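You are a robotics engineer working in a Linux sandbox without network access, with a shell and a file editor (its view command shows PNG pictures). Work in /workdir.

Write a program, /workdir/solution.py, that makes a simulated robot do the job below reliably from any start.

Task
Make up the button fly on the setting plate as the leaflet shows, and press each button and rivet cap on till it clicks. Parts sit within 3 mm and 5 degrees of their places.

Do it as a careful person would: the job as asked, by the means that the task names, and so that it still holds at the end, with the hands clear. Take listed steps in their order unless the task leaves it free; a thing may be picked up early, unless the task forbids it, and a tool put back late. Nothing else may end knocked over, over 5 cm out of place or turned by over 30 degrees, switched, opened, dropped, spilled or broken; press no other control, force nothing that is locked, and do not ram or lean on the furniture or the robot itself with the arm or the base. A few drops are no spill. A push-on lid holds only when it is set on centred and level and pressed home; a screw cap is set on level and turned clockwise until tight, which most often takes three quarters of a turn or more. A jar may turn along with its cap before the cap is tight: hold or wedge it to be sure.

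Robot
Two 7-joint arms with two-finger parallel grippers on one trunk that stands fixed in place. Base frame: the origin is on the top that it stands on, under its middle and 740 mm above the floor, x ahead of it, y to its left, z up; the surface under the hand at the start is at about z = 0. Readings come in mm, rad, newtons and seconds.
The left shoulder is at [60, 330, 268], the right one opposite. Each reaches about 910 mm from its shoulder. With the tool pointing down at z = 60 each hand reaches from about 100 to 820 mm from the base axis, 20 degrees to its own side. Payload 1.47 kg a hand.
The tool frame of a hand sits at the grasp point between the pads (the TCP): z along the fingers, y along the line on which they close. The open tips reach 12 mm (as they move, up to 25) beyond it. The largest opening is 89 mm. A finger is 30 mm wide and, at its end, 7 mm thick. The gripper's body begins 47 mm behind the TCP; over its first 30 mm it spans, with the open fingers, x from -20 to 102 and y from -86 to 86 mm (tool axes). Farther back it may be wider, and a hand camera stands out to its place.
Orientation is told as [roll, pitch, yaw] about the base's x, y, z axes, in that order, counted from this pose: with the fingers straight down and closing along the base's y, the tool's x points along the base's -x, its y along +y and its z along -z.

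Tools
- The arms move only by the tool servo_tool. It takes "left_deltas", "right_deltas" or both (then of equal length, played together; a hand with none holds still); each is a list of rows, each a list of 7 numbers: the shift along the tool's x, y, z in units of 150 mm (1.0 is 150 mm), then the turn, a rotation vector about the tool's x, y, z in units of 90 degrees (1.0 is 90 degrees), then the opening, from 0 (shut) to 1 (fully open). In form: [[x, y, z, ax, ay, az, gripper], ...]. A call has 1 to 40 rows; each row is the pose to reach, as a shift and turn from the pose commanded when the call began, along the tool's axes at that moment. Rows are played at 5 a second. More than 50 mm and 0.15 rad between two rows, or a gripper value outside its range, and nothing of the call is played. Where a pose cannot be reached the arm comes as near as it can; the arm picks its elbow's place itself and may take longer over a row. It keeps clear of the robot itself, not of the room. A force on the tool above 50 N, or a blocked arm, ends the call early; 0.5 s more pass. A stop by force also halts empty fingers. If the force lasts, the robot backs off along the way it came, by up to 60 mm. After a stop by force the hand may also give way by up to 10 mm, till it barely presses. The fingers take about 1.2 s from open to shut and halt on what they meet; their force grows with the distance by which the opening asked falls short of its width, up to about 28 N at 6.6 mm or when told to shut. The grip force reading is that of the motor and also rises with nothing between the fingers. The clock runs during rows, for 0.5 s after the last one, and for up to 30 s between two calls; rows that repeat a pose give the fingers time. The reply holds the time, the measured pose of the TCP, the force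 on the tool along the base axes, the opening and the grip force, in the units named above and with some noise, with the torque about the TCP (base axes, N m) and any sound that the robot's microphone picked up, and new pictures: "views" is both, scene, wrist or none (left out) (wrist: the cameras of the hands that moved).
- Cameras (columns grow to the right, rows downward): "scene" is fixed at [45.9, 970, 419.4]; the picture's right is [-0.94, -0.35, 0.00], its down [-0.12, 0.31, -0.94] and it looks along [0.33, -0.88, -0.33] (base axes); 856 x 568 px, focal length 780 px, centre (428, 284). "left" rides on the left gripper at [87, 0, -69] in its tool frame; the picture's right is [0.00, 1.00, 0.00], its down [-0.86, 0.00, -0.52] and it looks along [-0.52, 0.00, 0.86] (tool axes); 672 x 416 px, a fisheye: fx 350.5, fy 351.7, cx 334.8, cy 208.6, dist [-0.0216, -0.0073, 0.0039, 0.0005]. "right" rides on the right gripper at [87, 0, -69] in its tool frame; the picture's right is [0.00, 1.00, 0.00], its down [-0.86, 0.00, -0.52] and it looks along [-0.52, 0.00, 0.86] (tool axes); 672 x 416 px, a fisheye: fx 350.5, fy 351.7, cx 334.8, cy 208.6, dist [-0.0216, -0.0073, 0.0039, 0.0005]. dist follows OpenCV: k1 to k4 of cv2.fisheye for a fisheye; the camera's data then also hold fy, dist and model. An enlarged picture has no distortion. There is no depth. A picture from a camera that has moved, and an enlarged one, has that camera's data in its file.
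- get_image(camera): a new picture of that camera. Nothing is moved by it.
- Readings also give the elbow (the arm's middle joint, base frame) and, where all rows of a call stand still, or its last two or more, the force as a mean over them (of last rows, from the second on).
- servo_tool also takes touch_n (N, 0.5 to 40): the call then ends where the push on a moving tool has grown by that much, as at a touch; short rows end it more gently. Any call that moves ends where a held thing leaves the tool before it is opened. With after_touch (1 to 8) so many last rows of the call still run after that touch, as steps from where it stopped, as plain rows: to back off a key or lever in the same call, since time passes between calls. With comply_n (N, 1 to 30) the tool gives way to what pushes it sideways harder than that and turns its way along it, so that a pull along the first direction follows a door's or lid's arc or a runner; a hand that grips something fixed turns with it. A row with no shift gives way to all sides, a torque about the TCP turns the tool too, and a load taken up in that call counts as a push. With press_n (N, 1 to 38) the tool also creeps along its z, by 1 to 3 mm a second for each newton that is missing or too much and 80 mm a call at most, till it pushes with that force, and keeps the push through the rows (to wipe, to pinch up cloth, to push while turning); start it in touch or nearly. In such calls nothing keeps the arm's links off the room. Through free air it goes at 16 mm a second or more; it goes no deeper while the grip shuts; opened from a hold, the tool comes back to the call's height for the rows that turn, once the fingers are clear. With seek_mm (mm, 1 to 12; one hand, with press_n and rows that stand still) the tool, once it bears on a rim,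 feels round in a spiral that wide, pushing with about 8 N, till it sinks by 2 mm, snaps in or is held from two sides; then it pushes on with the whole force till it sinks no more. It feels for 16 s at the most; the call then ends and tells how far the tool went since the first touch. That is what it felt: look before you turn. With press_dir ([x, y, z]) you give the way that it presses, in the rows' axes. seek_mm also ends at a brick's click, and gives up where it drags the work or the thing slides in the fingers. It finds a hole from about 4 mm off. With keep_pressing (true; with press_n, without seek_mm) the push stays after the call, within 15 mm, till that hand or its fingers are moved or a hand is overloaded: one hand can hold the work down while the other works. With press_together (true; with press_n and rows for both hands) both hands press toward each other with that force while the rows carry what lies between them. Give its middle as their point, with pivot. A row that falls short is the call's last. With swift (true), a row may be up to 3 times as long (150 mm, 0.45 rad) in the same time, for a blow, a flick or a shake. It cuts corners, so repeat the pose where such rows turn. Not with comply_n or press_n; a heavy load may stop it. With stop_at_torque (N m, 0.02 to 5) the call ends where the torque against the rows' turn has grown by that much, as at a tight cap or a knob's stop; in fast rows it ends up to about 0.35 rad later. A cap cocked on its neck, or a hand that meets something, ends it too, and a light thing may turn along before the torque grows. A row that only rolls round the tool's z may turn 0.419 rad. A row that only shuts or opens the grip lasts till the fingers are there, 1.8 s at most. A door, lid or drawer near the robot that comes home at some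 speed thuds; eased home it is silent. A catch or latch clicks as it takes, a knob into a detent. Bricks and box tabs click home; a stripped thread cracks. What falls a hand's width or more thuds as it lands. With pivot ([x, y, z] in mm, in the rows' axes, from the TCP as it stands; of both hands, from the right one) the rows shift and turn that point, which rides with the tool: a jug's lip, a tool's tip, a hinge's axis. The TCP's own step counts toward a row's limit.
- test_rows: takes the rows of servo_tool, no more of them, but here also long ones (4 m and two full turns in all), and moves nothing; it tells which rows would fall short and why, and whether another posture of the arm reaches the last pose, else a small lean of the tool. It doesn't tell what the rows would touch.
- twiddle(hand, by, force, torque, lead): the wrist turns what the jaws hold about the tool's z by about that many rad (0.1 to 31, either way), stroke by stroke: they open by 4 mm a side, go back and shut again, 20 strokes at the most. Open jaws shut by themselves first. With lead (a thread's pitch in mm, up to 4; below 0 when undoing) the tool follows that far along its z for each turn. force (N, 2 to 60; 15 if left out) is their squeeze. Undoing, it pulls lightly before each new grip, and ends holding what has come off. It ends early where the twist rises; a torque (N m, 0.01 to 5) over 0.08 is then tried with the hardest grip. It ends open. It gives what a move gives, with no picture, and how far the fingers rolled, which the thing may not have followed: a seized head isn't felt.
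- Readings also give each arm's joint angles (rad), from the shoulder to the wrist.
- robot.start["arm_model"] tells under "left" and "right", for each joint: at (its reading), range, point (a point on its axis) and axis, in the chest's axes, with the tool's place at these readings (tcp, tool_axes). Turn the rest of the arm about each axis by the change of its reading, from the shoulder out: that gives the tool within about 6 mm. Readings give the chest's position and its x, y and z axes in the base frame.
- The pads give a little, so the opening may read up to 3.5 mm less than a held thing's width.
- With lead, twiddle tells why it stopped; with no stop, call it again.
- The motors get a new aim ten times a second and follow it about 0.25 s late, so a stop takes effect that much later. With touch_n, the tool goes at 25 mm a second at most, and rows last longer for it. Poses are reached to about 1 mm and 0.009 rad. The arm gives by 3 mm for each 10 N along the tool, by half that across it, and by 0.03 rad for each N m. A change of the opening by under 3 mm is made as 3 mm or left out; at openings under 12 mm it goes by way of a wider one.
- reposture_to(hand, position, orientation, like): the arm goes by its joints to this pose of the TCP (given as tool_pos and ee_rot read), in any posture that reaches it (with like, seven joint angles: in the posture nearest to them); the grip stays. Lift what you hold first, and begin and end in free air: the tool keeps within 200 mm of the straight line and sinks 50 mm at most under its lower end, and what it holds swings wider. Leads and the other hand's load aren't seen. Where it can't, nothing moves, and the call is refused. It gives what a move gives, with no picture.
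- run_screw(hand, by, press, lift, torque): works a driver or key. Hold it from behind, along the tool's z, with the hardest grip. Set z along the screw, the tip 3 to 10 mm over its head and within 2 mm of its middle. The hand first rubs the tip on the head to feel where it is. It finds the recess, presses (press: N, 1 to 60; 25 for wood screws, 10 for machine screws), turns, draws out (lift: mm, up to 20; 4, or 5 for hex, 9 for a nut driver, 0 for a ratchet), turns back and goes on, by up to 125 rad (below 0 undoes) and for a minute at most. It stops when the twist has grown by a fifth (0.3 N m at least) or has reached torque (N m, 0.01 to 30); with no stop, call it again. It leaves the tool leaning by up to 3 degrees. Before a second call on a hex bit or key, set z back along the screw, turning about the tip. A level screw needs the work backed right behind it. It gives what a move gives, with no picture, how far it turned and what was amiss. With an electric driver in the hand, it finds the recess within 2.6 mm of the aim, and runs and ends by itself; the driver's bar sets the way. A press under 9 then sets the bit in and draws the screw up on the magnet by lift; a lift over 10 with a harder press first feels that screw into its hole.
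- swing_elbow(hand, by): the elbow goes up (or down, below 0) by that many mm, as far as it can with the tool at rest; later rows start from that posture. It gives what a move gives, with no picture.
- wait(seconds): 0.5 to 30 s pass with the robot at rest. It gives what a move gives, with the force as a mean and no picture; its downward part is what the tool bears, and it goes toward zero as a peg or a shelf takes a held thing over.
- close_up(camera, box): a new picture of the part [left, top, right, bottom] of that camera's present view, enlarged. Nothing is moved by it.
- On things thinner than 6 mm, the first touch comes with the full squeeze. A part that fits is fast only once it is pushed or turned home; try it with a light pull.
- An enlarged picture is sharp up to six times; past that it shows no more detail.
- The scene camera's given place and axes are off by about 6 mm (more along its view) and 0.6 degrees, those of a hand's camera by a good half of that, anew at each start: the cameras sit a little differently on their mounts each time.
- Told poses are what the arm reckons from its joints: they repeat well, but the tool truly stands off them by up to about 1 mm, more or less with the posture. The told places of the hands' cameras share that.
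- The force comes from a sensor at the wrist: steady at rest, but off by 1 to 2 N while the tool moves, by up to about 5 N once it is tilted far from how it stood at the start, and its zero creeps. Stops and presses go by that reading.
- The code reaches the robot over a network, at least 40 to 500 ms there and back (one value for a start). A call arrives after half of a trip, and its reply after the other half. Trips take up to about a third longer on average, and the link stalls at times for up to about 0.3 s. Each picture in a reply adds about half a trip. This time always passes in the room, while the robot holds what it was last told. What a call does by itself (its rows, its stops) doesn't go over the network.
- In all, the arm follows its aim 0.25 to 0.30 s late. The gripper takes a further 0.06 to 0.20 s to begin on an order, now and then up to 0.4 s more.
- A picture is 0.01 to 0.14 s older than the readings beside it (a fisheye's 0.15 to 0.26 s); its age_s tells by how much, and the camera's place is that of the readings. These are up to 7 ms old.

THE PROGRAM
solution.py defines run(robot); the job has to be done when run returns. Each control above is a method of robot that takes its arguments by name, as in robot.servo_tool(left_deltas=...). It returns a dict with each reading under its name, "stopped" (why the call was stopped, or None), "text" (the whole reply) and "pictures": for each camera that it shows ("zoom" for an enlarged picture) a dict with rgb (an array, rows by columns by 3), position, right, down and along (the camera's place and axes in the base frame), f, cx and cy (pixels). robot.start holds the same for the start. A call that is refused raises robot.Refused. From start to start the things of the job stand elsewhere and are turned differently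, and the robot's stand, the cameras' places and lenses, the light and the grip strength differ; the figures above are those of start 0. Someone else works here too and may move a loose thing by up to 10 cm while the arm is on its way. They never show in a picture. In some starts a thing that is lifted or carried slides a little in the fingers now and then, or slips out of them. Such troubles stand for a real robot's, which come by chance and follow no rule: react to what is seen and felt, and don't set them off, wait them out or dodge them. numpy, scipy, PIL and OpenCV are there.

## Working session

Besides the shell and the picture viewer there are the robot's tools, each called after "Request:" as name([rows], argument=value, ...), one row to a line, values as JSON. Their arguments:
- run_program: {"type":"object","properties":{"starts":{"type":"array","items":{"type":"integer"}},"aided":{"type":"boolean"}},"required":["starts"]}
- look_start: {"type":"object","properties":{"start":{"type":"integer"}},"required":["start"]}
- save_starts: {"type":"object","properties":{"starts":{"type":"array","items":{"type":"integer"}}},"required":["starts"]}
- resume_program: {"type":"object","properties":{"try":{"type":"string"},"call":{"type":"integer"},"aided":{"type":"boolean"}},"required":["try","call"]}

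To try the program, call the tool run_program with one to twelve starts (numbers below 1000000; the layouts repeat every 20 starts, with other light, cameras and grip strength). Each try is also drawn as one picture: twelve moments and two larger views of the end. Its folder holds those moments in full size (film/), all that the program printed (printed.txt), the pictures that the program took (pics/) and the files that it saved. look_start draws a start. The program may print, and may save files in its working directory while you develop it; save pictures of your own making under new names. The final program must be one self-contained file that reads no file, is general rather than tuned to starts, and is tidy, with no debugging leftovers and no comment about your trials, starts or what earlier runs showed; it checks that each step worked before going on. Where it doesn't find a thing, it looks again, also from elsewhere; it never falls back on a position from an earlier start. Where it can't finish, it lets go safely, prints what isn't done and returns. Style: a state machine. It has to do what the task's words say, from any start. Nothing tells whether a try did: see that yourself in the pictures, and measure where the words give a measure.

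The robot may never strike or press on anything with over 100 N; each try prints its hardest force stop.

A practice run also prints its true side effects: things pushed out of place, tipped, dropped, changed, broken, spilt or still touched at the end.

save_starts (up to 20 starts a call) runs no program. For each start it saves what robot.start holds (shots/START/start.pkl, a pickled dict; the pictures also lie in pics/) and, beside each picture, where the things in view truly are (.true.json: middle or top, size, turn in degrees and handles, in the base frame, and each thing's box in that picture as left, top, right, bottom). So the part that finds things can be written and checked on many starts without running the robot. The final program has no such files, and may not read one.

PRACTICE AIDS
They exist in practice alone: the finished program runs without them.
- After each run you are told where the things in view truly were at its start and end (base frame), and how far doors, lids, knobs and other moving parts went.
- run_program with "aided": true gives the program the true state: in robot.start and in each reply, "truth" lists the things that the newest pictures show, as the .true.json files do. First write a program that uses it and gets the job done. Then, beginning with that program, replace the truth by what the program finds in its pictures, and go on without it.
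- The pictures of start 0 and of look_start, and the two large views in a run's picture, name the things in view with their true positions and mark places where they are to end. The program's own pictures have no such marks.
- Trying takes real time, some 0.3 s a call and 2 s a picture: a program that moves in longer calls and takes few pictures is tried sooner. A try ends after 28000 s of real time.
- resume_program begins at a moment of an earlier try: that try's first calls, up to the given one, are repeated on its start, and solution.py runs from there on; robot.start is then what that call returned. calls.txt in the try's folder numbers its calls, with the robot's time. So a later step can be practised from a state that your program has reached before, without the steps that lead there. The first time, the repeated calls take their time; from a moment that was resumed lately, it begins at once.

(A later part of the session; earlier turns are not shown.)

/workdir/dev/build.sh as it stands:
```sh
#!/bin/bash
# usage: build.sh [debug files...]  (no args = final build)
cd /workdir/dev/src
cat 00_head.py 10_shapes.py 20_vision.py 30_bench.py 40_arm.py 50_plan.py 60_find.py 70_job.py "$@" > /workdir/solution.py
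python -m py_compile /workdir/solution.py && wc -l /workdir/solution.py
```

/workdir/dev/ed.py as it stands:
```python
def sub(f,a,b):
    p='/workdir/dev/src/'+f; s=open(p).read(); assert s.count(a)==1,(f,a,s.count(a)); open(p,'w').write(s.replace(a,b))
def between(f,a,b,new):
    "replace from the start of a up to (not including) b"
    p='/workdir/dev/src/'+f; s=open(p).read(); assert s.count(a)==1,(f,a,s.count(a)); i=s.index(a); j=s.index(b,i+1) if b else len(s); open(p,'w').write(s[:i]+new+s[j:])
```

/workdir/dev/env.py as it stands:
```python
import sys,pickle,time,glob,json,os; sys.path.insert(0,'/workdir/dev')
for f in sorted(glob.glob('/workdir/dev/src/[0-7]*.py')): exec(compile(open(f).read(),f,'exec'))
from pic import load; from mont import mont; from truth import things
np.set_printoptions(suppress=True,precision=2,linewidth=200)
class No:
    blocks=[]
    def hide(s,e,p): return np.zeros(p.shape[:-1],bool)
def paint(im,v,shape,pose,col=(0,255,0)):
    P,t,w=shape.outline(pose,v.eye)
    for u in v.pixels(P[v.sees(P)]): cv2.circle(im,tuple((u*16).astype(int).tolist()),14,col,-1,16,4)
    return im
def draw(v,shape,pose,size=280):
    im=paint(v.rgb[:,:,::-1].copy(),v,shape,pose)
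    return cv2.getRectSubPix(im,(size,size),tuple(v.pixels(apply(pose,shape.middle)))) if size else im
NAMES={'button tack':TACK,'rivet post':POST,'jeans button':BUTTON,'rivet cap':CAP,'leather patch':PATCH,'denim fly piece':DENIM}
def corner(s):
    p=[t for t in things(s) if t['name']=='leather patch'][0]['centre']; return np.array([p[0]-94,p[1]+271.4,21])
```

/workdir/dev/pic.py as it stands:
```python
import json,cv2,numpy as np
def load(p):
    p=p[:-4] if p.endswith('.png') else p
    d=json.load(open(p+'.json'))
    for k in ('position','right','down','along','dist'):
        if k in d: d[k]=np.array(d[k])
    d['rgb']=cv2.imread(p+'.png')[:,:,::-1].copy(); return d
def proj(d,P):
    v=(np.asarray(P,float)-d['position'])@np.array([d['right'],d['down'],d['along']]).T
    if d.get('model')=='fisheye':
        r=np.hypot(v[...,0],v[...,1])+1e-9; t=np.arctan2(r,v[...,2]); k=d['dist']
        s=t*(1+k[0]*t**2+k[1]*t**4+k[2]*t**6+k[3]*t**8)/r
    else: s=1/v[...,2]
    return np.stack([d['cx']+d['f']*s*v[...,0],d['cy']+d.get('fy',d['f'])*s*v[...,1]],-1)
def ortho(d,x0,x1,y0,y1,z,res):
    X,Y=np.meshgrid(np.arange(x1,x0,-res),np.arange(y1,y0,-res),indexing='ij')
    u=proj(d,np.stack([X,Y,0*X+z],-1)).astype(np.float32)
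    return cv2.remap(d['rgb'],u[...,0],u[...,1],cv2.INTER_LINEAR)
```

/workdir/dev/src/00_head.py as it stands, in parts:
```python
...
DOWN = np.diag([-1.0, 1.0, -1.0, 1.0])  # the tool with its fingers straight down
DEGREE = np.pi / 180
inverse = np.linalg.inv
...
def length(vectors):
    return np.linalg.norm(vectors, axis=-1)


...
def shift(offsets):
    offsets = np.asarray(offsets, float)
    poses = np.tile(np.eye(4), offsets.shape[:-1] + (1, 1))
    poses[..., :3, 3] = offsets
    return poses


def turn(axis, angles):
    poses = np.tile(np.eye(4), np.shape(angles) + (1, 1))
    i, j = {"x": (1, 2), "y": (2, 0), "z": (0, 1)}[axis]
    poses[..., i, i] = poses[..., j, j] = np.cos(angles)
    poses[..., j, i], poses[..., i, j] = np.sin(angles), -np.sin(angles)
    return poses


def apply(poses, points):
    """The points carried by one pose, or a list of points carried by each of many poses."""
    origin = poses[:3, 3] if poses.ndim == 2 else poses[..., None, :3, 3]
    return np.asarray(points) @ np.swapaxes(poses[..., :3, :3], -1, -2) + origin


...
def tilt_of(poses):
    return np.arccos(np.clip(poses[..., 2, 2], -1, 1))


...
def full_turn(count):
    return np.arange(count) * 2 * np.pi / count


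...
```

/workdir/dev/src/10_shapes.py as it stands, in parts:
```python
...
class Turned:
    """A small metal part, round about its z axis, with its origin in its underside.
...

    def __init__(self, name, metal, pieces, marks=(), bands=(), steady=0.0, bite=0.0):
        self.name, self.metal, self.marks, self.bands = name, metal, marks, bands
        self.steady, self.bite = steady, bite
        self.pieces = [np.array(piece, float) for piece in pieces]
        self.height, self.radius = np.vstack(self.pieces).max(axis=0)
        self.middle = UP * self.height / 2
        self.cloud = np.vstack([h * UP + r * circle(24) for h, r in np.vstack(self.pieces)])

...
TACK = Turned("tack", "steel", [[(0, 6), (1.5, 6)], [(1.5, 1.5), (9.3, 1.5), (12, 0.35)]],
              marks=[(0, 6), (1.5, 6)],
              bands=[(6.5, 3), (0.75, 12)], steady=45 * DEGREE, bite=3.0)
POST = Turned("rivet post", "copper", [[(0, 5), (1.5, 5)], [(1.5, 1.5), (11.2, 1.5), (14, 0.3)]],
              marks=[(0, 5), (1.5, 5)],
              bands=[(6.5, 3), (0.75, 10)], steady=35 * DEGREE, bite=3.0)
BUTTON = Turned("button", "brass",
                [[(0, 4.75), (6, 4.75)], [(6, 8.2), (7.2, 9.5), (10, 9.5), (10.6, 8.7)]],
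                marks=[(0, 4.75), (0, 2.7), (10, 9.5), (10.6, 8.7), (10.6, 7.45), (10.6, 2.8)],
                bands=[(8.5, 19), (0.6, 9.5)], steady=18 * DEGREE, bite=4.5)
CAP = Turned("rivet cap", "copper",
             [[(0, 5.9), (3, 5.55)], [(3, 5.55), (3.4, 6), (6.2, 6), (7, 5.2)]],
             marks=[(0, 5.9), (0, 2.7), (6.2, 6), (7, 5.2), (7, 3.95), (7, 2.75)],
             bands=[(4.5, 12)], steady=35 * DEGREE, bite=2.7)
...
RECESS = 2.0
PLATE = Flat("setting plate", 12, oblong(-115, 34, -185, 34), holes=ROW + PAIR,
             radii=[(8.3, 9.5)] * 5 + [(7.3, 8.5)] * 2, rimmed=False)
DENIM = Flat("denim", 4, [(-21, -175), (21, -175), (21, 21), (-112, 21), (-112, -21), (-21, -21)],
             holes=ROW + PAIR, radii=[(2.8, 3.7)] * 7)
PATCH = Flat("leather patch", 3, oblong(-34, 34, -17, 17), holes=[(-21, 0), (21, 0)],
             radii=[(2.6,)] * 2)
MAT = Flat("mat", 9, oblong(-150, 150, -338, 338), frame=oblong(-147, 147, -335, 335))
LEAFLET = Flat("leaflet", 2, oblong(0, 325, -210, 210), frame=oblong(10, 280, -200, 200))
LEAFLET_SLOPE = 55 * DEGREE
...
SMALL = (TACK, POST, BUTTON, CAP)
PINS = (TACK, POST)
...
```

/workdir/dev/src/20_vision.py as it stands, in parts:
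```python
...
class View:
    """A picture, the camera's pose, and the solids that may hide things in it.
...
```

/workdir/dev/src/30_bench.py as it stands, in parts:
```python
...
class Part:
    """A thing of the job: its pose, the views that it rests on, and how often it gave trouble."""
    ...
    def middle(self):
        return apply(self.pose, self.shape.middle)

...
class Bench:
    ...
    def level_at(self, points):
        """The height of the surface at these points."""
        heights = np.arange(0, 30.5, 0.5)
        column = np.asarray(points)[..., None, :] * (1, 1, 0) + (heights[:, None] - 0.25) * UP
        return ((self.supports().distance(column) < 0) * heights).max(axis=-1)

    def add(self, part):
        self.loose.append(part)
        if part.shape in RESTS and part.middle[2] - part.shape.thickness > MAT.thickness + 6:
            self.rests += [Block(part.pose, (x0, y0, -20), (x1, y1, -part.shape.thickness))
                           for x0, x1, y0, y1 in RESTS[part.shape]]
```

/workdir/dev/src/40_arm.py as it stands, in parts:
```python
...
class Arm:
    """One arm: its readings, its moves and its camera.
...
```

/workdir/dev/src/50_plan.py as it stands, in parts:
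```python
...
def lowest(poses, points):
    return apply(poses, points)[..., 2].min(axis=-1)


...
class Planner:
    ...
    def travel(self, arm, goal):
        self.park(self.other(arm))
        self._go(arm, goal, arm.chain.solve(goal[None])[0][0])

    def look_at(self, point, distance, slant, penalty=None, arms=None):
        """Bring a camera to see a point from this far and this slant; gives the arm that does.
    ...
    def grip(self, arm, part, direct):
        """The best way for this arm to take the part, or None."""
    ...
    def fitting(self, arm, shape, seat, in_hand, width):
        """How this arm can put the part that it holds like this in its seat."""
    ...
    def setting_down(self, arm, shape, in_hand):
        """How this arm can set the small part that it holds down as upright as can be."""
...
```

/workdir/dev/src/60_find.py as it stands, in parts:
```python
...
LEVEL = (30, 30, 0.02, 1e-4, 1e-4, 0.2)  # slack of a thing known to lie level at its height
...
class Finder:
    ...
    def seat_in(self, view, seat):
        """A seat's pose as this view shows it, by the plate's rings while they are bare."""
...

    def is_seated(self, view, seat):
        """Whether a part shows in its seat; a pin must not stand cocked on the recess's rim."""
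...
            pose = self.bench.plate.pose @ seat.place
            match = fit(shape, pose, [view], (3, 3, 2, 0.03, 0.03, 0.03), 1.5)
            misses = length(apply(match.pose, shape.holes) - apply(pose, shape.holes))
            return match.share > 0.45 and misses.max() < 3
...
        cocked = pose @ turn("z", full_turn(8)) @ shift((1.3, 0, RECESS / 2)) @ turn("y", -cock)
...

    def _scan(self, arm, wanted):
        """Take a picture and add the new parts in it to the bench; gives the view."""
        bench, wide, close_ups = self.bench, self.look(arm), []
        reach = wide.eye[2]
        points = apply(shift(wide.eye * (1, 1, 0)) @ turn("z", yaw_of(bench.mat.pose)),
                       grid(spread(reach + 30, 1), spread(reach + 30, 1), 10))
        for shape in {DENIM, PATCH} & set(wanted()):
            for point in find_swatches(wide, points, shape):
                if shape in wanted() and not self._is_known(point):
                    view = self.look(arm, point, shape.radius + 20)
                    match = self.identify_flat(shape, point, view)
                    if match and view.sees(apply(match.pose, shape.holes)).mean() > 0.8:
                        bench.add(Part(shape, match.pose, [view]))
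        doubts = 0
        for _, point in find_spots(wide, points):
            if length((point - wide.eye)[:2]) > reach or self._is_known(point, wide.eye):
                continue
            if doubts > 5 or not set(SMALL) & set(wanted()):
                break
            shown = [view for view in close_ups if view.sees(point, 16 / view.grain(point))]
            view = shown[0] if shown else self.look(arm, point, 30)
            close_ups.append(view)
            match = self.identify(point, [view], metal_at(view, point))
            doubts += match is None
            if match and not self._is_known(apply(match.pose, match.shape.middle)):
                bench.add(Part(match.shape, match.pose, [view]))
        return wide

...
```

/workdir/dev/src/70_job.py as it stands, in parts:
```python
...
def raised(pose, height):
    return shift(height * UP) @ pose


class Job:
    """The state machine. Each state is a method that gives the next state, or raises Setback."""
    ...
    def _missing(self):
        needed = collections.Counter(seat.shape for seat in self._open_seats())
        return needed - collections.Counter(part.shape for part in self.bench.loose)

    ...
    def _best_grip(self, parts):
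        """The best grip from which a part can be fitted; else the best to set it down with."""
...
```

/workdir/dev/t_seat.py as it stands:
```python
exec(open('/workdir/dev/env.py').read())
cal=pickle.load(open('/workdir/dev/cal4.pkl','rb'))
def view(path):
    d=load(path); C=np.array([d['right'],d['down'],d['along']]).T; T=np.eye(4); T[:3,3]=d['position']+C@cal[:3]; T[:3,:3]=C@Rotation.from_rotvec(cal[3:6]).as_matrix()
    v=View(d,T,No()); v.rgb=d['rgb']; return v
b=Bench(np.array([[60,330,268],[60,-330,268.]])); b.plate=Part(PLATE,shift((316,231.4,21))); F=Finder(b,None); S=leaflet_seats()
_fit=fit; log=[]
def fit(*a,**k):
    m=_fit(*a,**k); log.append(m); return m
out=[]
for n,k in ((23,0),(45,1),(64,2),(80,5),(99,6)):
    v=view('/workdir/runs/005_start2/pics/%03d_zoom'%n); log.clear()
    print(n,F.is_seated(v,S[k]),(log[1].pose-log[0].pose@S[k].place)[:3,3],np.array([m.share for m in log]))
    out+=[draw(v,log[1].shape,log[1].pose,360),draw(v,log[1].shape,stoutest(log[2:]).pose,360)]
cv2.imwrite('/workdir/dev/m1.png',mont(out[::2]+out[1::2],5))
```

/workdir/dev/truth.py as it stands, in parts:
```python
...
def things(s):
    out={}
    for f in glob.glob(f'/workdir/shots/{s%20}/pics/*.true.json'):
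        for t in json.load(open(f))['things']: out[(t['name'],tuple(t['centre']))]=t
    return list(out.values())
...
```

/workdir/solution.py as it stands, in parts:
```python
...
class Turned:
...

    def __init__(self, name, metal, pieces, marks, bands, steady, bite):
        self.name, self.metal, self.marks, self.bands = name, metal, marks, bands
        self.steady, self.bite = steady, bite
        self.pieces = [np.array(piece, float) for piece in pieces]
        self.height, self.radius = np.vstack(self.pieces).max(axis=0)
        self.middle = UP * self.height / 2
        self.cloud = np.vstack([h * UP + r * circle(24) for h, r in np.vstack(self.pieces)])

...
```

View /workdir/dev/m1.png

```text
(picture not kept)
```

```bash
cd /workdir && python - <<'EOF'
import sys; sys.path.insert(0,'dev')
from ed import *
sub('10_shapes.py','pieces, marks, bands, steady, bite):','pieces, marks=(), bands=(), steady=0.0, bite=0.0):')
sub('10_shapes.py','PINS = (TACK, POST)\n','PINS = (TACK, POST)\nSHAFTS = {pin: Turned(pin.name, pin.metal, pin.pieces[1:]) for pin in PINS}\n')
between('60_find.py','    def is_seated','    def _scan','''    def is_seated(self, view, seat):
        """Whether a part shows in its seat; a pin must not stand cocked on the recess's rim."""
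        shape = seat.shape
        if shape not in PINS:
            pose = self.bench.plate.pose @ seat.place
            match = fit(shape, pose, [view], (3, 3, 2, 0.03, 0.03, 0.03), 1.5)
            misses = length(apply(match.pose, shape.holes) - apply(pose, shape.holes))
            return match.share > 0.45 and misses.max() < 3
        pose, cock = self.seat_in(view, seat), np.arcsin(RECESS / 2 / shape.radius)
        cocked = pose @ turn("z", full_turn(8)) @ shift((1.3, 0, RECESS / 2)) @ turn("y", -cock)
        seated, *rivals = (fit(SHAFTS[shape], guess, [view], (0.2, 0.2, *LEVEL[2:]), 0.4)
                           for guess in (pose, *cocked))
        return (seated.share > max(0.4, *(rival.share - 0.03 for rival in rivals))
                and length((seated.pose - pose)[:3, 3]) < 0.8)

''')
EOF
sed -i 's/log\[0\].pose\[:3,3\],/(log[1].pose-log[0].pose@S[k].place)[:3,3],/' dev/t_seat.py; python dev/t_seat.py
cat > dev/t_plan.py <<'EOF'
exec(open('/workdir/dev/env.py').read())
class Fake:
    class Refused(Exception): pass
    def __init__(s,n): s.start=pickle.load(open(f'/workdir/shots/{n}/start.pkl','rb'))
def swing(arm,goal,joints):
    arm.parked=False; arm.pose=arm.aim=goal; arm.joints=joints; arm.n=getattr(arm,'n',0)+1
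Arm.swing=swing; Arm.rest=lambda s:None
def world(n):
    job=Job(Fake(n)); b=job.bench; c=corner(n)
    b.plate=Part(PLATE,shift(c)); b.mat=Part(MAT,shift(c+(-6,-73,-12))); b.leaflet=Part(LEAFLET,shift(c+(165,-65,-19))@turn('y',-LEAFLET_SLOPE))
    for t in things(n):
        sh=NAMES.get(t['name'])
        if sh is DENIM: b.add(Part(sh,shift(c+(78.5,219,6))))
        elif sh is PATCH: b.add(Part(sh,shift(c+(94,-271.4,3))@turn('z',np.pi/2)))
        elif sh:
            p=shift(t['centre'])@turn('z',t['yaw']*DEGREE)@turn('y',t['tilt']*DEGREE)@shift(-sh.middle)
            low=lowest(p,sh.cloud); b.add(Part(sh,raised(p,(9 if low>5 else 0)-low)))
    for a in job.arms: a.width=a.opening=0
    return job
if __name__=='__main__':
  for n in map(int,sys.argv[1:]):
    job=world(n); P=job.planner; b=job.bench; t0=time.time()
    print('start',n,[a.pose[:3,3].round().tolist() for a in job.arms])
    pt=np.array([320.,80,0])
    a=P.look_at(pt,490,10*DEGREE,arms=job.arms[:1],penalty=lambda eyes,_:(pt[0]-eyes[:,0])/10)
    print('  overview eye',(a.pose@a.mount)[:3,3],[x.n for x in job.arms])
    line=[]
    for seat in job.seats:
        job.seat=seat; t=time.time(); parts=[p for p in b.loose if p.shape is seat.shape]
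        if not parts: line.append('none'); continue
        for rep in range(3):
            g=job._best_grip(parts)
            if not g: line.append('NOGRIP %s %s'%(seat.shape.name,[p.middle.round().tolist() for p in parts])); break
            try:
                n0=sum(x.n for x in job.arms); a=g.arm
                P.travel(a,g.hover); a.width=g.width; ih=inverse(g.pose)@g.part.pose; a.load=apply(ih,seat.shape.cloud); b.loose.remove(g.part)
                if g.direct: c,pose,hover=P.fitting(a,seat.shape,b.plate.pose@seat.place,ih,g.width)
                else: c,pose,hover=P.setting_down(a,seat.shape,ih)
                P.travel(a,hover); a.load=np.zeros((0,3))
            except Setback as e: line.append('SETBACK %s %s'%(e,g.part.middle)); a.load=np.zeros((0,3)); break
            line.append('%s%s%s %.0f/%.0f/%d'%(seat.shape.name[-3:],a.side[0].upper(),'' if g.direct else '*%d>%d'%(tilt_of(g.part.pose)/DEGREE,tilt_of(pose@ih)/DEGREE),g.cost,c,sum(x.n for x in job.arms)-n0))
            if g.direct: g.part.pose=b.plate.pose@seat.place; b.fitted.append(g.part); break
            end=pose@ih; m=apply(end,seat.shape.middle)*(1,1,0); m[2]=b.level_at(m)
            if tilt_of(end)<seat.shape.steady: g.part.pose=shift(m)
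            else:
                q=shift(m)@turn('y',{TACK:118,POST:110,BUTTON:53,CAP:90}[seat.shape]*DEGREE); g.part.pose=raised(q,m[2]-lowest(q,seat.shape.cloud))
            b.loose.append(g.part); parts=[g.part]
    print('  ',', '.join(line),' %.0fs'%(time.time()-t0))
EOF
python dev/t_plan.py 0 2
```

```text
23 True [ 0.43 -0.08  0.  ] [0.94 0.84 0.71 0.61 0.42 0.53 0.63 0.54 0.46 0.64]
45 False [0.21 0.29 0.  ] [0.86 0.33 0.47 0.4  0.39 0.38 0.43 0.37 0.38 0.33]
64 True [0.08 0.35 0.  ] [0.94 0.75 0.71 0.61 0.47 0.6  0.64 0.41 0.4  0.48]
80 True [ 0.11 -0.02  0.  ] [0.86 0.84 0.8  0.74 0.44 0.56 0.66 0.53 0.44 0.73]
99 False [-0.07  0.47 -0.  ] [0.87 0.59 0.84 0.64 0.42 0.37 0.49 0.43 0.43 0.62]
start 0 [[418.0, -199.0, 266.0], [372.0, 120.0, 347.0]]
  overview eye [405.09  80.   482.56] [1, 1]
   ackR 1/0/2, ackR 1/0/2, ackR 1/0/2, ackL 5/1/3, ackL 0/0/2, SETBACK no free way for the right arm [442. 215.  16.], SETBACK no free way for the right arm [442. 215.  16.], nimL 6/1/2, tchR 5/1/3, tonR 1/1/2, tonR 1/0/2, tonR 1/1/2, tonR 1/0/2, tonR 1/1/2, capR 1/0/2, capR 1/1/2  9s
start 2 [[438.0, -306.0, 279.0], [443.0, 134.0, 252.0]]
  overview eye [405.09  80.   482.56] [1, 1]
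   ackR 1/1/2, ackR 1/0/2, ackR 1/0/2, ackL 7/0/3, ackL 0/0/2, ostR 5/0/3, ostR 1/0/2, nimL 6/1/3, tchR 5/1/3, tonR 1/1/2, tonR 1/0/2, tonR 1/0/2, tonR 1/0/2, tonR*180>99 52/27/3, tonR*52>0 18/1/4, tonR 1/0/3, capR 1/1/2, NOGRIP rivet cap [[435.0, -183.0, 6.0]]  12s
```

```bash
cd /workdir && cat > dev/src/90_debug.py <<'EOF'


# ---------------- development only ----------------
import pickle, time, traceback
np.set_printoptions(suppress=True, precision=2, linewidth=250)
_S = {'job': None, 'n': 0, 'clock': 0, 't0': time.time()}
def _log(*a):
    with open('log.txt', 'a') as f: print('%6.1f' % _S['clock'], *a, file=f)
def _plain(x):
    if isinstance(x, View): return ('View', x.n)
    if isinstance(x, (Turned, Flat)): return ('Shape', x.name)
    if isinstance(x, Block): return ('Block', x.to_own, x.half, x.rounding)
    if isinstance(x, Part): return ('Part', x.shape.name, x.pose, [v.n for v in x.views])
    if isinstance(x, Match): return ('Match', x.shape.name, x.pose, x.share, x.evidence)
    if isinstance(x, Seat): return ('Seat', x.shape.name, x.place)
    if isinstance(x, Arm): return ('Arm', {k: v for k, v in vars(x).items() if k not in ('robot', 'chain', 'lens')})
    if isinstance(x, (list, tuple)): return [_plain(y) for y in x]
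    if isinstance(x, dict) or callable(x): return None
    return x
def _short(x):
    if isinstance(x, View): return 'v%d' % x.n
    if isinstance(x, (Turned, Flat)): return x.name
    if isinstance(x, Seat): return 'seat'
    if isinstance(x, Arm): return x.side
    if isinstance(x, Grip): return 'grip(%s %s direct=%s w=%s cost=%.1f lean=%.0f inhand=%s)' % (x.arm.side, _short(x.part), x.direct, x.width, x.cost, tilt_of(x.pose @ DOWN) / DEGREE, _short(inverse(x.pose) @ x.part.pose))
    if isinstance(x, (Part, Match)): return '%s%s/%.0f' % (x.shape.name, apply(x.pose, x.shape.middle), tilt_of(x.pose) / DEGREE) + (' s=%.2f e=%.0f' % (x.share, x.evidence) if isinstance(x, Match) else '')
    if isinstance(x, (list, tuple)): return '[' + ' '.join(_short(y) for y in x) + ']'
    if isinstance(x, np.ndarray) and x.shape == (4, 4): return '%s z%s' % (x[:3, 3], np.array2string(x[:3, 2], precision=3))
    if isinstance(x, dict) or callable(x): return '.'
    return str(x)
def _trace(cls, name):
    raw = cls.__dict__[name]; static = isinstance(raw, staticmethod); f = getattr(cls, name)
    def g(*a, **k):
        args = a if static else a[1:]
        b = _S['job'].bench
        rec = [name, _plain(args), {key: _plain(v) for key, v in vars(b).items()}]
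        text = _short(args); t = time.time()
        r = f(*a, **k)
        _log('    ', name, text, '->', _short(r), '(%.1fs)' % (time.time() - t))
        with open('events.pkl', 'ab') as o: pickle.dump(rec + [None if isinstance(r, Grip) else _plain(r)], o)
        return r
    setattr(cls, name, staticmethod(g) if static else g)
for _n in ('identify', 'identify_flat', 'seat_in', 'held_in', 'is_seated', 'refit', 'find_furniture', '_scan'): _trace(Finder, _n)
_trace(Job, '_best_grip')
_vi = View.__init__
def _view_init(self, picture, camera, screens):
    _vi(self, picture, camera, screens); _S['n'] += 1; self.n = _S['n']
    with open('views.pkl', 'ab') as o: pickle.dump((self.n, {k: v for k, v in picture.items() if k != 'rgb'}, camera, _plain(screens.blocks)), o)
View.__init__ = _view_init
_ac = Arm._call
def _call(self, control, **k):
    r = _ac(self, control, **k); _S['calls'] = _S.get('calls', 0) + 1
    if 'clock' in r and self.side + '_tool_pos' in r:
        _S['clock'] = r['clock']; s = self.side + '_'
        _log('        #%d' % _S['calls'], control[:6], self.side, np.array(r[s + 'tool_pos']) + self.bias, 'rot', r[s + 'ee_rot'], 'F', r[s + 'contact_force'], 'w', r[s + 'width'], (r['stopped'] or '')[:110],
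             *[l for l in r['text'].splitlines() if 'heard' in l], *(['q', np.array(r[s + 'joint angles']), 'dq %.2f' % abs(np.array(k['like']) - r[s + 'joint angles']).max()] if 'like' in k else []))
    return r
Arm._call = _call
_am = Arm.move
def _move(self, *legs, **k):
    if legs and (k.get('touch') or k.get('loaded')): _log('          aim', legs[-1][0][:3, 3], Rotation.from_matrix((legs[-1][0] @ DOWN)[:3, :3]).as_euler('xyz').round(3).tolist())
    return _am(self, *legs, **k)
Arm.move = _move
_ls = least_squares
def least_squares(f, x, **k):
    s = _ls(f, x, **k); _log('     BA', s.x, 'rms %.3f max %.2f n %d' % (np.sqrt((s.fun ** 2).mean() * 1.5), abs(s.fun).max(), len(s.fun))); return s
def _state(name):
    f = getattr(Job, name)
    def g(self):
        _log(name.upper(), 'real %.0f' % (time.time() - _S['t0']))
        try: return f(self)
        except Setback as e: _log('  SETBACK', name, e); raise
        except Exception: _log(traceback.format_exc()); raise
    g.__name__ = name; setattr(Job, name, g)
for _n in [n for n in vars(Job) if not n.startswith('_') and n != 'run']: _state(_n)
def run(robot):
    _S['job'] = job = Job(robot)
    pickle.dump({k: v for k, v in robot.start.items()}, open('start.pkl', 'wb'))
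    job.run()
    print('clock %.0f real %.0f views %d' % (_S['clock'], time.time() - _S['t0'], _S['n']))
EOF
cat > dev/src/91_survey.py <<'EOF'
def _stop(self):
    for p in self.bench.loose: _log('FOUND', _short(p))
    print(len(self.bench.loose), 'found; missing', [(s.name, n) for s, n in self._missing().items()])
Job.choose = _stop
SETBACKS_A_STEP = 1
EOF
dev/build.sh 90_debug.py 91_survey.py
```

```text
1820 /workdir/solution.py
```

Request:
run_program(starts=[2,6], aided=true)

```text
start 2: the program ran to its end; ended at 293 s after 112 calls; force stops 0; side effects: none; picture: runs/006_start2/film.png
truly, at the start (base frame, mm): button tack middle [195.0, -5.0, 15.0], turned -90.0 degrees; button tack middle [207.0, -40.0, 15.0], turned -90.0 degrees; button tack middle [326.0, -147.0, 15.0], turned 30.0 degrees; button tack middle [193.0, -190.0, 6.0], turned -36.0 degrees; button tack middle [225.0, -190.0, 6.0], turned -66.0 degrees; rivet post middle [391.0, 64.0, 16.0], turned 15.0 degrees; rivet post middle [326.0, 25.0, 16.0], turned -40.0 degrees; denim fly piece middle [349.0, 373.0, 25.0], turned -90.0 degrees; leather patch middle [410.0, -40.0, 23.0], turned 0.0 degrees; jeans button middle [260.0, 0.0, 14.0], turned -90.0 degrees; jeans button middle [171.0, 88.0, 14.0], turned -62.0 degrees; jeans button middle [324.0, -98.0, 14.0], turned 17.0 degrees; jeans button middle [451.0, -130.0, 14.0], turned 52.0 degrees; jeans button middle [138.0, -56.0, 5.0], turned 79.0 degrees; rivet cap middle [435.0, -183.0, 6.0], turned 180.0 degrees; rivet cap middle [361.0, -171.0, 13.0], turned 127.0 degrees
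truly, at the end (base frame, mm): button tack middle [195.0, -5.0, 15.0], turned -90.0 degrees; button tack middle [207.0, -40.0, 15.0], turned -90.0 degrees; button tack middle [326.0, -147.0, 15.0], turned 30.0 degrees; button tack middle [193.0, -190.0, 6.0], turned -36.0 degrees; button tack middle [225.0, -190.0, 6.0], turned -66.0 degrees; rivet post middle [391.0, 64.0, 16.0], turned 15.0 degrees; rivet post middle [326.0, 25.0, 16.0], turned -40.0 degrees; denim fly piece middle [349.0, 373.0, 25.0], turned -90.0 degrees; leather patch middle [410.0, -40.0, 23.0], turned 0.0 degrees; jeans button middle [260.0, 0.0, 14.0], turned -90.0 degrees; jeans button middle [171.0, 88.0, 14.0], turned -62.0 degrees; jeans button middle [324.0, -98.0, 14.0], turned 17.0 degrees; jeans button middle [451.0, -130.0, 14.0], turned 52.0 degrees; jeans button middle [138.0, -56.0, 5.0], turned 79.0 degrees; rivet cap middle [435.0, -183.0, 6.0], turned 180.0 degrees; rivet cap middle [361.0, -171.0, 13.0], turned 127.0 degrees
search: no free way for the left arm
Not fitted: 5 x tack, 2 x rivet post, 1 x denim, 1 x leather patch, 5 x button, 2 x rivet cap
clock 292 real 352 views 54

start 6: the program ran to its end; ended at 192 s after 83 calls; force stops 0; side effects: none; picture: runs/006_start6/film.png
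truly, at the start (base frame, mm): button tack middle [195.0, -5.0, 15.0], turned -90.0 degrees; button tack middle [207.0, -40.0, 15.0], turned -90.0 degrees; button tack middle [269.0, -174.0, 15.0], turned 10.0 degrees; button tack middle [69.0, -154.0, 6.0], turned 130.0 degrees; button tack middle [123.0, -160.0, 6.0], turned 92.0 degrees; rivet post middle [458.0, 195.0, 16.0], turned 109.0 degrees; rivet post middle [474.0, 13.0, 3.0], turned -103.0 degrees; denim fly piece middle [349.0, 373.0, 25.0], turned -90.0 degrees; leather patch middle [410.0, -40.0, 23.0], turned 0.0 degrees; jeans button middle [260.0, 0.0, 14.0], turned -90.0 degrees; jeans button middle [353.0, -68.0, 14.0], turned 52.0 degrees; jeans button middle [372.0, -111.0, 14.0], turned -98.0 degrees; jeans button middle [424.0, -129.0, 14.0], turned 79.0 degrees; jeans button middle [452.0, -87.0, 14.0], turned -135.0 degrees; rivet cap middle [152.0, -68.0, 4.0], turned -105.0 degrees; rivet cap middle [385.0, -183.0, 6.0], turned -180.0 degrees
truly, at the end (base frame, mm): button tack middle [195.0, -5.0, 15.0], turned -90.0 degrees; button tack middle [207.0, -40.0, 15.0], turned -90.0 degrees; button tack middle [269.0, -174.0, 15.0], turned 10.0 degrees; button tack middle [69.0, -154.0, 6.0], turned 130.0 degrees; button tack middle [123.0, -160.0, 6.0], turned 92.0 degrees; rivet post middle [458.0, 195.0, 16.0], turned 109.0 degrees; rivet post middle [474.0, 13.0, 3.0], turned -103.0 degrees; denim fly piece middle [349.0, 373.0, 25.0], turned -90.0 degrees; leather patch middle [410.0, -40.0, 23.0], turned 0.0 degrees; jeans button middle [260.0, 0.0, 14.0], turned -90.0 degrees; jeans button middle [353.0, -68.0, 14.0], turned 52.0 degrees; jeans button middle [372.0, -111.0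, 14.0], turned -98.0 degrees; jeans button middle [424.0, -129.0, 14.0], turned 79.0 degrees; jeans button middle [452.0, -87.0, 14.0], turned -135.0 degrees; rivet cap middle [152.0, -68.0, 4.0], turned -105.0 degrees; rivet cap middle [385.0, -183.0, 6.0], turned -180.0 degrees
20 found; missing []
clock 192 real 258 views 41
```

```bash
cd /workdir; ls runs; for d in runs/00[67]*; do ls $d; cut -c1-220 $d/log.txt | head -30; done
```

```text
002_start0
003_start2
004_start2
005_start2
006_start2
006_start6
calls.txt
events.pkl
film
film.png
log.txt
pics
printed.txt
solution.py
start.pkl
views.pkl
   0.0 SURVEY real 0
   2.2         #1 servo_ right [ 437.8 -306.   278.6] rot [0.0, 0.0, 0.0] F [0.1, 0.0, 0.0] w 0.0 
   4.7         #2 servo_ left [442.9 134.3 252.1] rot [0.0, 0.0, 0.002] F [-0.1, -0.1, -0.2] w 0.0 
   7.0         #3 repost left [526.6 303.7 398.8] rot [0.099, -0.016, 0.509] F [0.0, 0.1, 0.0] w 0.0  q [ 1.21  0.07 -1.16  1.51 -0.02  1.64 -2.58] dq 0.06
  10.6         #4 repost right [338.   80.9 394.5] rot [-0.002, 0.244, -3.142] F [0.4, 0.3, 0.0] w 0.0  q [ 0.94 -0.03  0.14  1.64 -0.21  1.41  1.09] dq 0.14
  12.1         #5 wait right [338.3  80.4 394.3] rot [-0.002, 0.244, 3.14] F [0.4, 0.3, 0.1] w 0.0 
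  12.1      find_furniture [right [. [338.3  80.4 394.3] z[ 0.247  0.004 -0.969] 0.0]] -> False (24.1s)
  38.1         #7 repost right [334.6 210.5 394.3] rot [0.003, 0.244, -2.616] F [0.0, 0.2, -0.3] w 0.0  q [ 1.11  0.33  0.06  1.2  -0.17  1.42  0.65] dq 0.06
  39.6         #8 wait right [335.5 209.1 394.3] rot [0.0, 0.246, -2.618] F [0.0, 0.1, -0.1] w 0.0 
  39.6      find_furniture [right [. [335.5 209.1 394.3] z[ 0.215  0.124 -0.969] 0.0]] -> False (21.3s)
  64.1         #10 repost right [338.2 -38.6 395.1] rot [-0.002, 0.242, -3.138] F [0.3, 0.2, 0.0] w 0.0  q [ 0.95 -0.37 -0.02  1.98 -0.2   1.38  0.95] dq 0.03
  65.7         #11 wait right [338.3 -38.6 395.1] rot [-0.002, 0.242, -3.138] F [0.2, 0.1, 0.1] w 0.0 
  65.7      find_furniture [right [. [338.3 -38.6 395.1] z[ 0.245  0.004 -0.97 ] 0.0]] -> True (19.9s)
  65.7 CALIBRATE real 108
  89.4         #13 repost right [238.7  98.2  74.8] rot [0.005, 0.0, 2.881] F [0.5, 0.0, 0.1] w 0.0  q [ 1.17  0.22  0.01  2.25 -0.    0.68  1.44] dq 0.01
  89.4           aim [238.4   98.43  40.74] [0.0, 0.0, 2.88]
  94.2         #14 servo_ right [238.5  98.5  45.4] rot [0.005, 0.0, 2.881] F [-0.1, -0.4, 0.4] w 0.0 stopped in row 19 (right hand): the force on the tool changed by as much as was asked; the commanded pose now 
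  95.5         #15 servo_ right [238.3   98.1   74.74] rot [-0.002, -0.005, 2.881] F [0.0, -0.3, -0.2] w 0.0 
  97.8         #16 repost right [264.4  168.7  152.14] rot [-0.002, 0.159, 2.093] F [0.6, 0.3, -0.1] w 0.0  q [ 1.25  0.38 -0.02  1.75 -0.13  1.11  2.34] dq 0.02
  99.2         #17 wait right [264.5  168.5  152.04] rot [-0.002, 0.159, 2.095] F [0.5, 0.1, -0.3] w 0.0 
 102.7         #19 repost right [284.2  153.4  258.14] rot [-0.002, 0.155, -3.14] F [0.0, -0.2, -0.2] w 0.0  q [ 1.11  0.15  0.09  1.8  -0.17  1.15  1.26] dq 0.09
 104.3         #20 wait right [284.4  153.4  257.94] rot [-0.002, 0.156, 3.141] F [0.1, -0.2, 0.0] w 0.0 
 107.6         #22 repost right [263.9  138.   151.34] rot [-0.002, 0.155, -2.091] F [0.3, -0.1, -0.6] w 0.0  q [ 1.11  0.13  0.05  2.17 -0.04  0.69  0.14] dq 0.05
 109.1         #23 wait right [264.1  138.2  151.54] rot [-0.002, 0.155, -2.092] F [0.1, -0.1, 0.0] w 0.0 
 113.2         #25 repost right [266.6  162.6  258.14] rot [0.0, 0.157, -1.049] F [0.2, -0.3, -0.2] w 0.0  q [ 1.11  0.13  0.01  1.83  0.14  1.1  -1.03] dq 0.01
 114.7         #26 wait right [266.6  162.6  258.14] rot [0.0, 0.157, -1.049] F [0.2, -0.2, -0.2] w 0.0 
 118.3         #28 repost right [289.1  157.4  151.14] rot [0.0, 0.155, 0.264] F [0.2, -0.5, 0.0] w 0.0  q [ 1.02  0.38  0.08  1.76  0.09  1.11 -2.36] dq 0.08
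 119.8         #29 wait right [289.1  157.3  151.34] rot [0.001, 0.155, 0.26] F [0.1, -0.3, 0.1] w 0.0 
 119.8      BA [ 2.64 -1.98 -1.55  0.48 -0.2  -0.08 -0.5   1.57 -1.08] rms 0.119 max 0.22 n 105
 119.8      find_furniture [right [. [338.3 -38.6 395.1] z[ 0.245  0.004 -0.97 ] 0.0]] -> False (20.7s)
calls.txt
events.pkl
film
film.png
log.txt
pics
printed.txt
solution.py
start.pkl
views.pkl
   0.0 SURVEY real 0
   2.1         #1 servo_ right [ 443.6 -217.6  274.4] rot [0.0, 0.0, 0.0] F [0.0, 0.0, -0.1] w 0.0 
   4.2         #2 servo_ left [374.5 113.8 315.2] rot [0.0, 0.0, 0.002] F [0.0, 0.1, -0.1] w 0.0 
   6.2         #3 repost left [526.8 303.1 398.7] rot [0.101, -0.03, 0.672] F [0.0, -0.3, 0.1] w 0.0  q [ 1.18  0.09 -1.14  1.5  -0.02  1.65 -2.43] dq 0.08
  11.4         #4 repost right [336.2  79.5 394. ] rot [0.0, 0.241, -3.142] F [0.1, -0.5, -0.1] w 0.0  q [ 0.87 -0.04  0.2   1.65 -0.21  1.41  1.09] dq 0.20
  12.6         #5 wait right [336.5  79.3 393.9] rot [0.0, 0.241, -3.142] F [0.1, -0.6, -0.1] w 0.0 
  12.6      find_furniture [right [. [336.5  79.3 393.9] z[ 0.239  0.    -0.971] 0.0]] -> False (23.7s)
  38.1         #7 repost right [335.  207.6 394.8] rot [0.002, 0.244, -2.616] F [0.1, -0.5, 0.0] w 0.0  q [ 1.14  0.31  0.02  1.22 -0.15  1.41  0.64] dq 0.02
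  39.3         #8 wait right [334.9 207.5 394.6] rot [0.002, 0.244, -2.616] F [0.1, -0.4, -0.1] w 0.0 
  39.3      find_furniture [right [. [334.9 207.5 394.6] z[ 0.211  0.119 -0.97 ] 0.0]] -> True (20.4s)
  39.3 CALIBRATE real 71
  62.5         #10 repost right [233.6  97.1  74.3] rot [-0.004, 0.001, 2.883] F [-0.1, 0.1, 0.0] w 0.0  q [ 1.17  0.21  0.02  2.27 -0.01  0.66  1.45] dq 0.02
  62.5           aim [233.4   97.85  40.74] [0.0, 0.0, 2.88]
  66.7         #11 servo_ right [233.4  97.7  45.4] rot [-0.002, 0.001, 2.883] F [0.1, 0.2, 0.3] w 0.0 stopped in row 18 (right hand): the force on the tool changed by as much as was asked; the commanded pose now 
  67.8         #12 servo_ right [233.3   98.1   74.34] rot [-0.002, 0.002, 2.875] F [0.0, 0.1, -0.2] w 0.0 
  69.7         #13 repost right [257.4  168.2  151.14] rot [0.0, 0.159, 2.095] F [-0.1, -0.3, -0.3] w 0.0  q [ 1.23  0.37  0.01  1.77 -0.13  1.11  2.35] dq 0.01
  70.8         #14 wait right [257.5  168.3  151.34] rot [0.0, 0.157, 2.096] F [-0.1, -0.2, 0.0] w 0.0 
  73.3         #16 repost right [276.3  152.2  257.34] rot [-0.003, 0.159, -3.14] F [0.0, -0.4, -0.2] w 0.0  q [ 1.1   0.13  0.11  1.82 -0.18  1.14  1.28] dq 0.11
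  74.5         #17 wait right [276.4  152.3  257.24] rot [-0.003, 0.159, 3.14] F [0.0, -0.4, -0.3] w 0.0 
  76.9         #19 repost right [258.1  136.   151.04] rot [-0.002, 0.156, -2.096] F [-0.1, 0.1, -0.1] w 0.0  q [ 1.11  0.12  0.07  2.18 -0.04  0.69  0.16] dq 0.07
  78.1         #20 wait right [258.3  136.1  151.24] rot [-0.002, 0.156, -2.096] F [-0.1, 0.1, -0.2] w 0.0 
  80.7         #22 repost right [262.9  161.2  257.04] rot [0.002, 0.157, -1.047] F [0.0, 0.1, 0.2] w 0.0  q [ 1.12  0.12  0.01  1.84  0.14  1.09 -1.02] dq 0.01
  81.8         #23 wait right [263.   161.1  256.94] rot [0.002, 0.157, -1.047] F [0.1, 0.1, 0.0] w 0.0 
  84.6         #25 repost right [285.6  157.6  151.14] rot [-0.003, 0.155, 0.264] F [-0.3, 0.1, 0.0] w 0.0  q [ 1.03  0.38  0.07  1.76  0.1   1.11 -2.35] dq 0.07
  85.7         #26 wait right [285.6  157.6  151.34] rot [-0.003, 0.154, 0.262] F [-0.1, 0.3, 0.0] w 0.0 
  85.7      BA [ 2.54 -2.24  0.75 -1.05  0.27  0.34  3.54  1.68 -0.91] rms 0.061 max 0.14 n 105
  85.7      find_furniture [right [. [334.9 207.5 394.6] z[ 0.211  0.119 -0.97 ] 0.0]] -> True (20.7s)
  85.7 CALIBRATE real 129
 109.8         #28 repost right [ 527.3  -302.1   398.34] rot [-0.098, -0.04, -0.759] F [-0.3, 0.1, -0.3] w 0.0  q [ 1.19  0.09 -1.15  1.5  -0.02  1.65 -2.33] dq 0.07
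 112.3         #29 repost left [236.4 100.   74.2] rot [0.001, -0.004, 0.001] F [0.2, -0.3, -0.2] w 0.0  q [ 0.92 -0.31 -0.    2.87 -0.01  0.59 -2.21] dq 0.01
```

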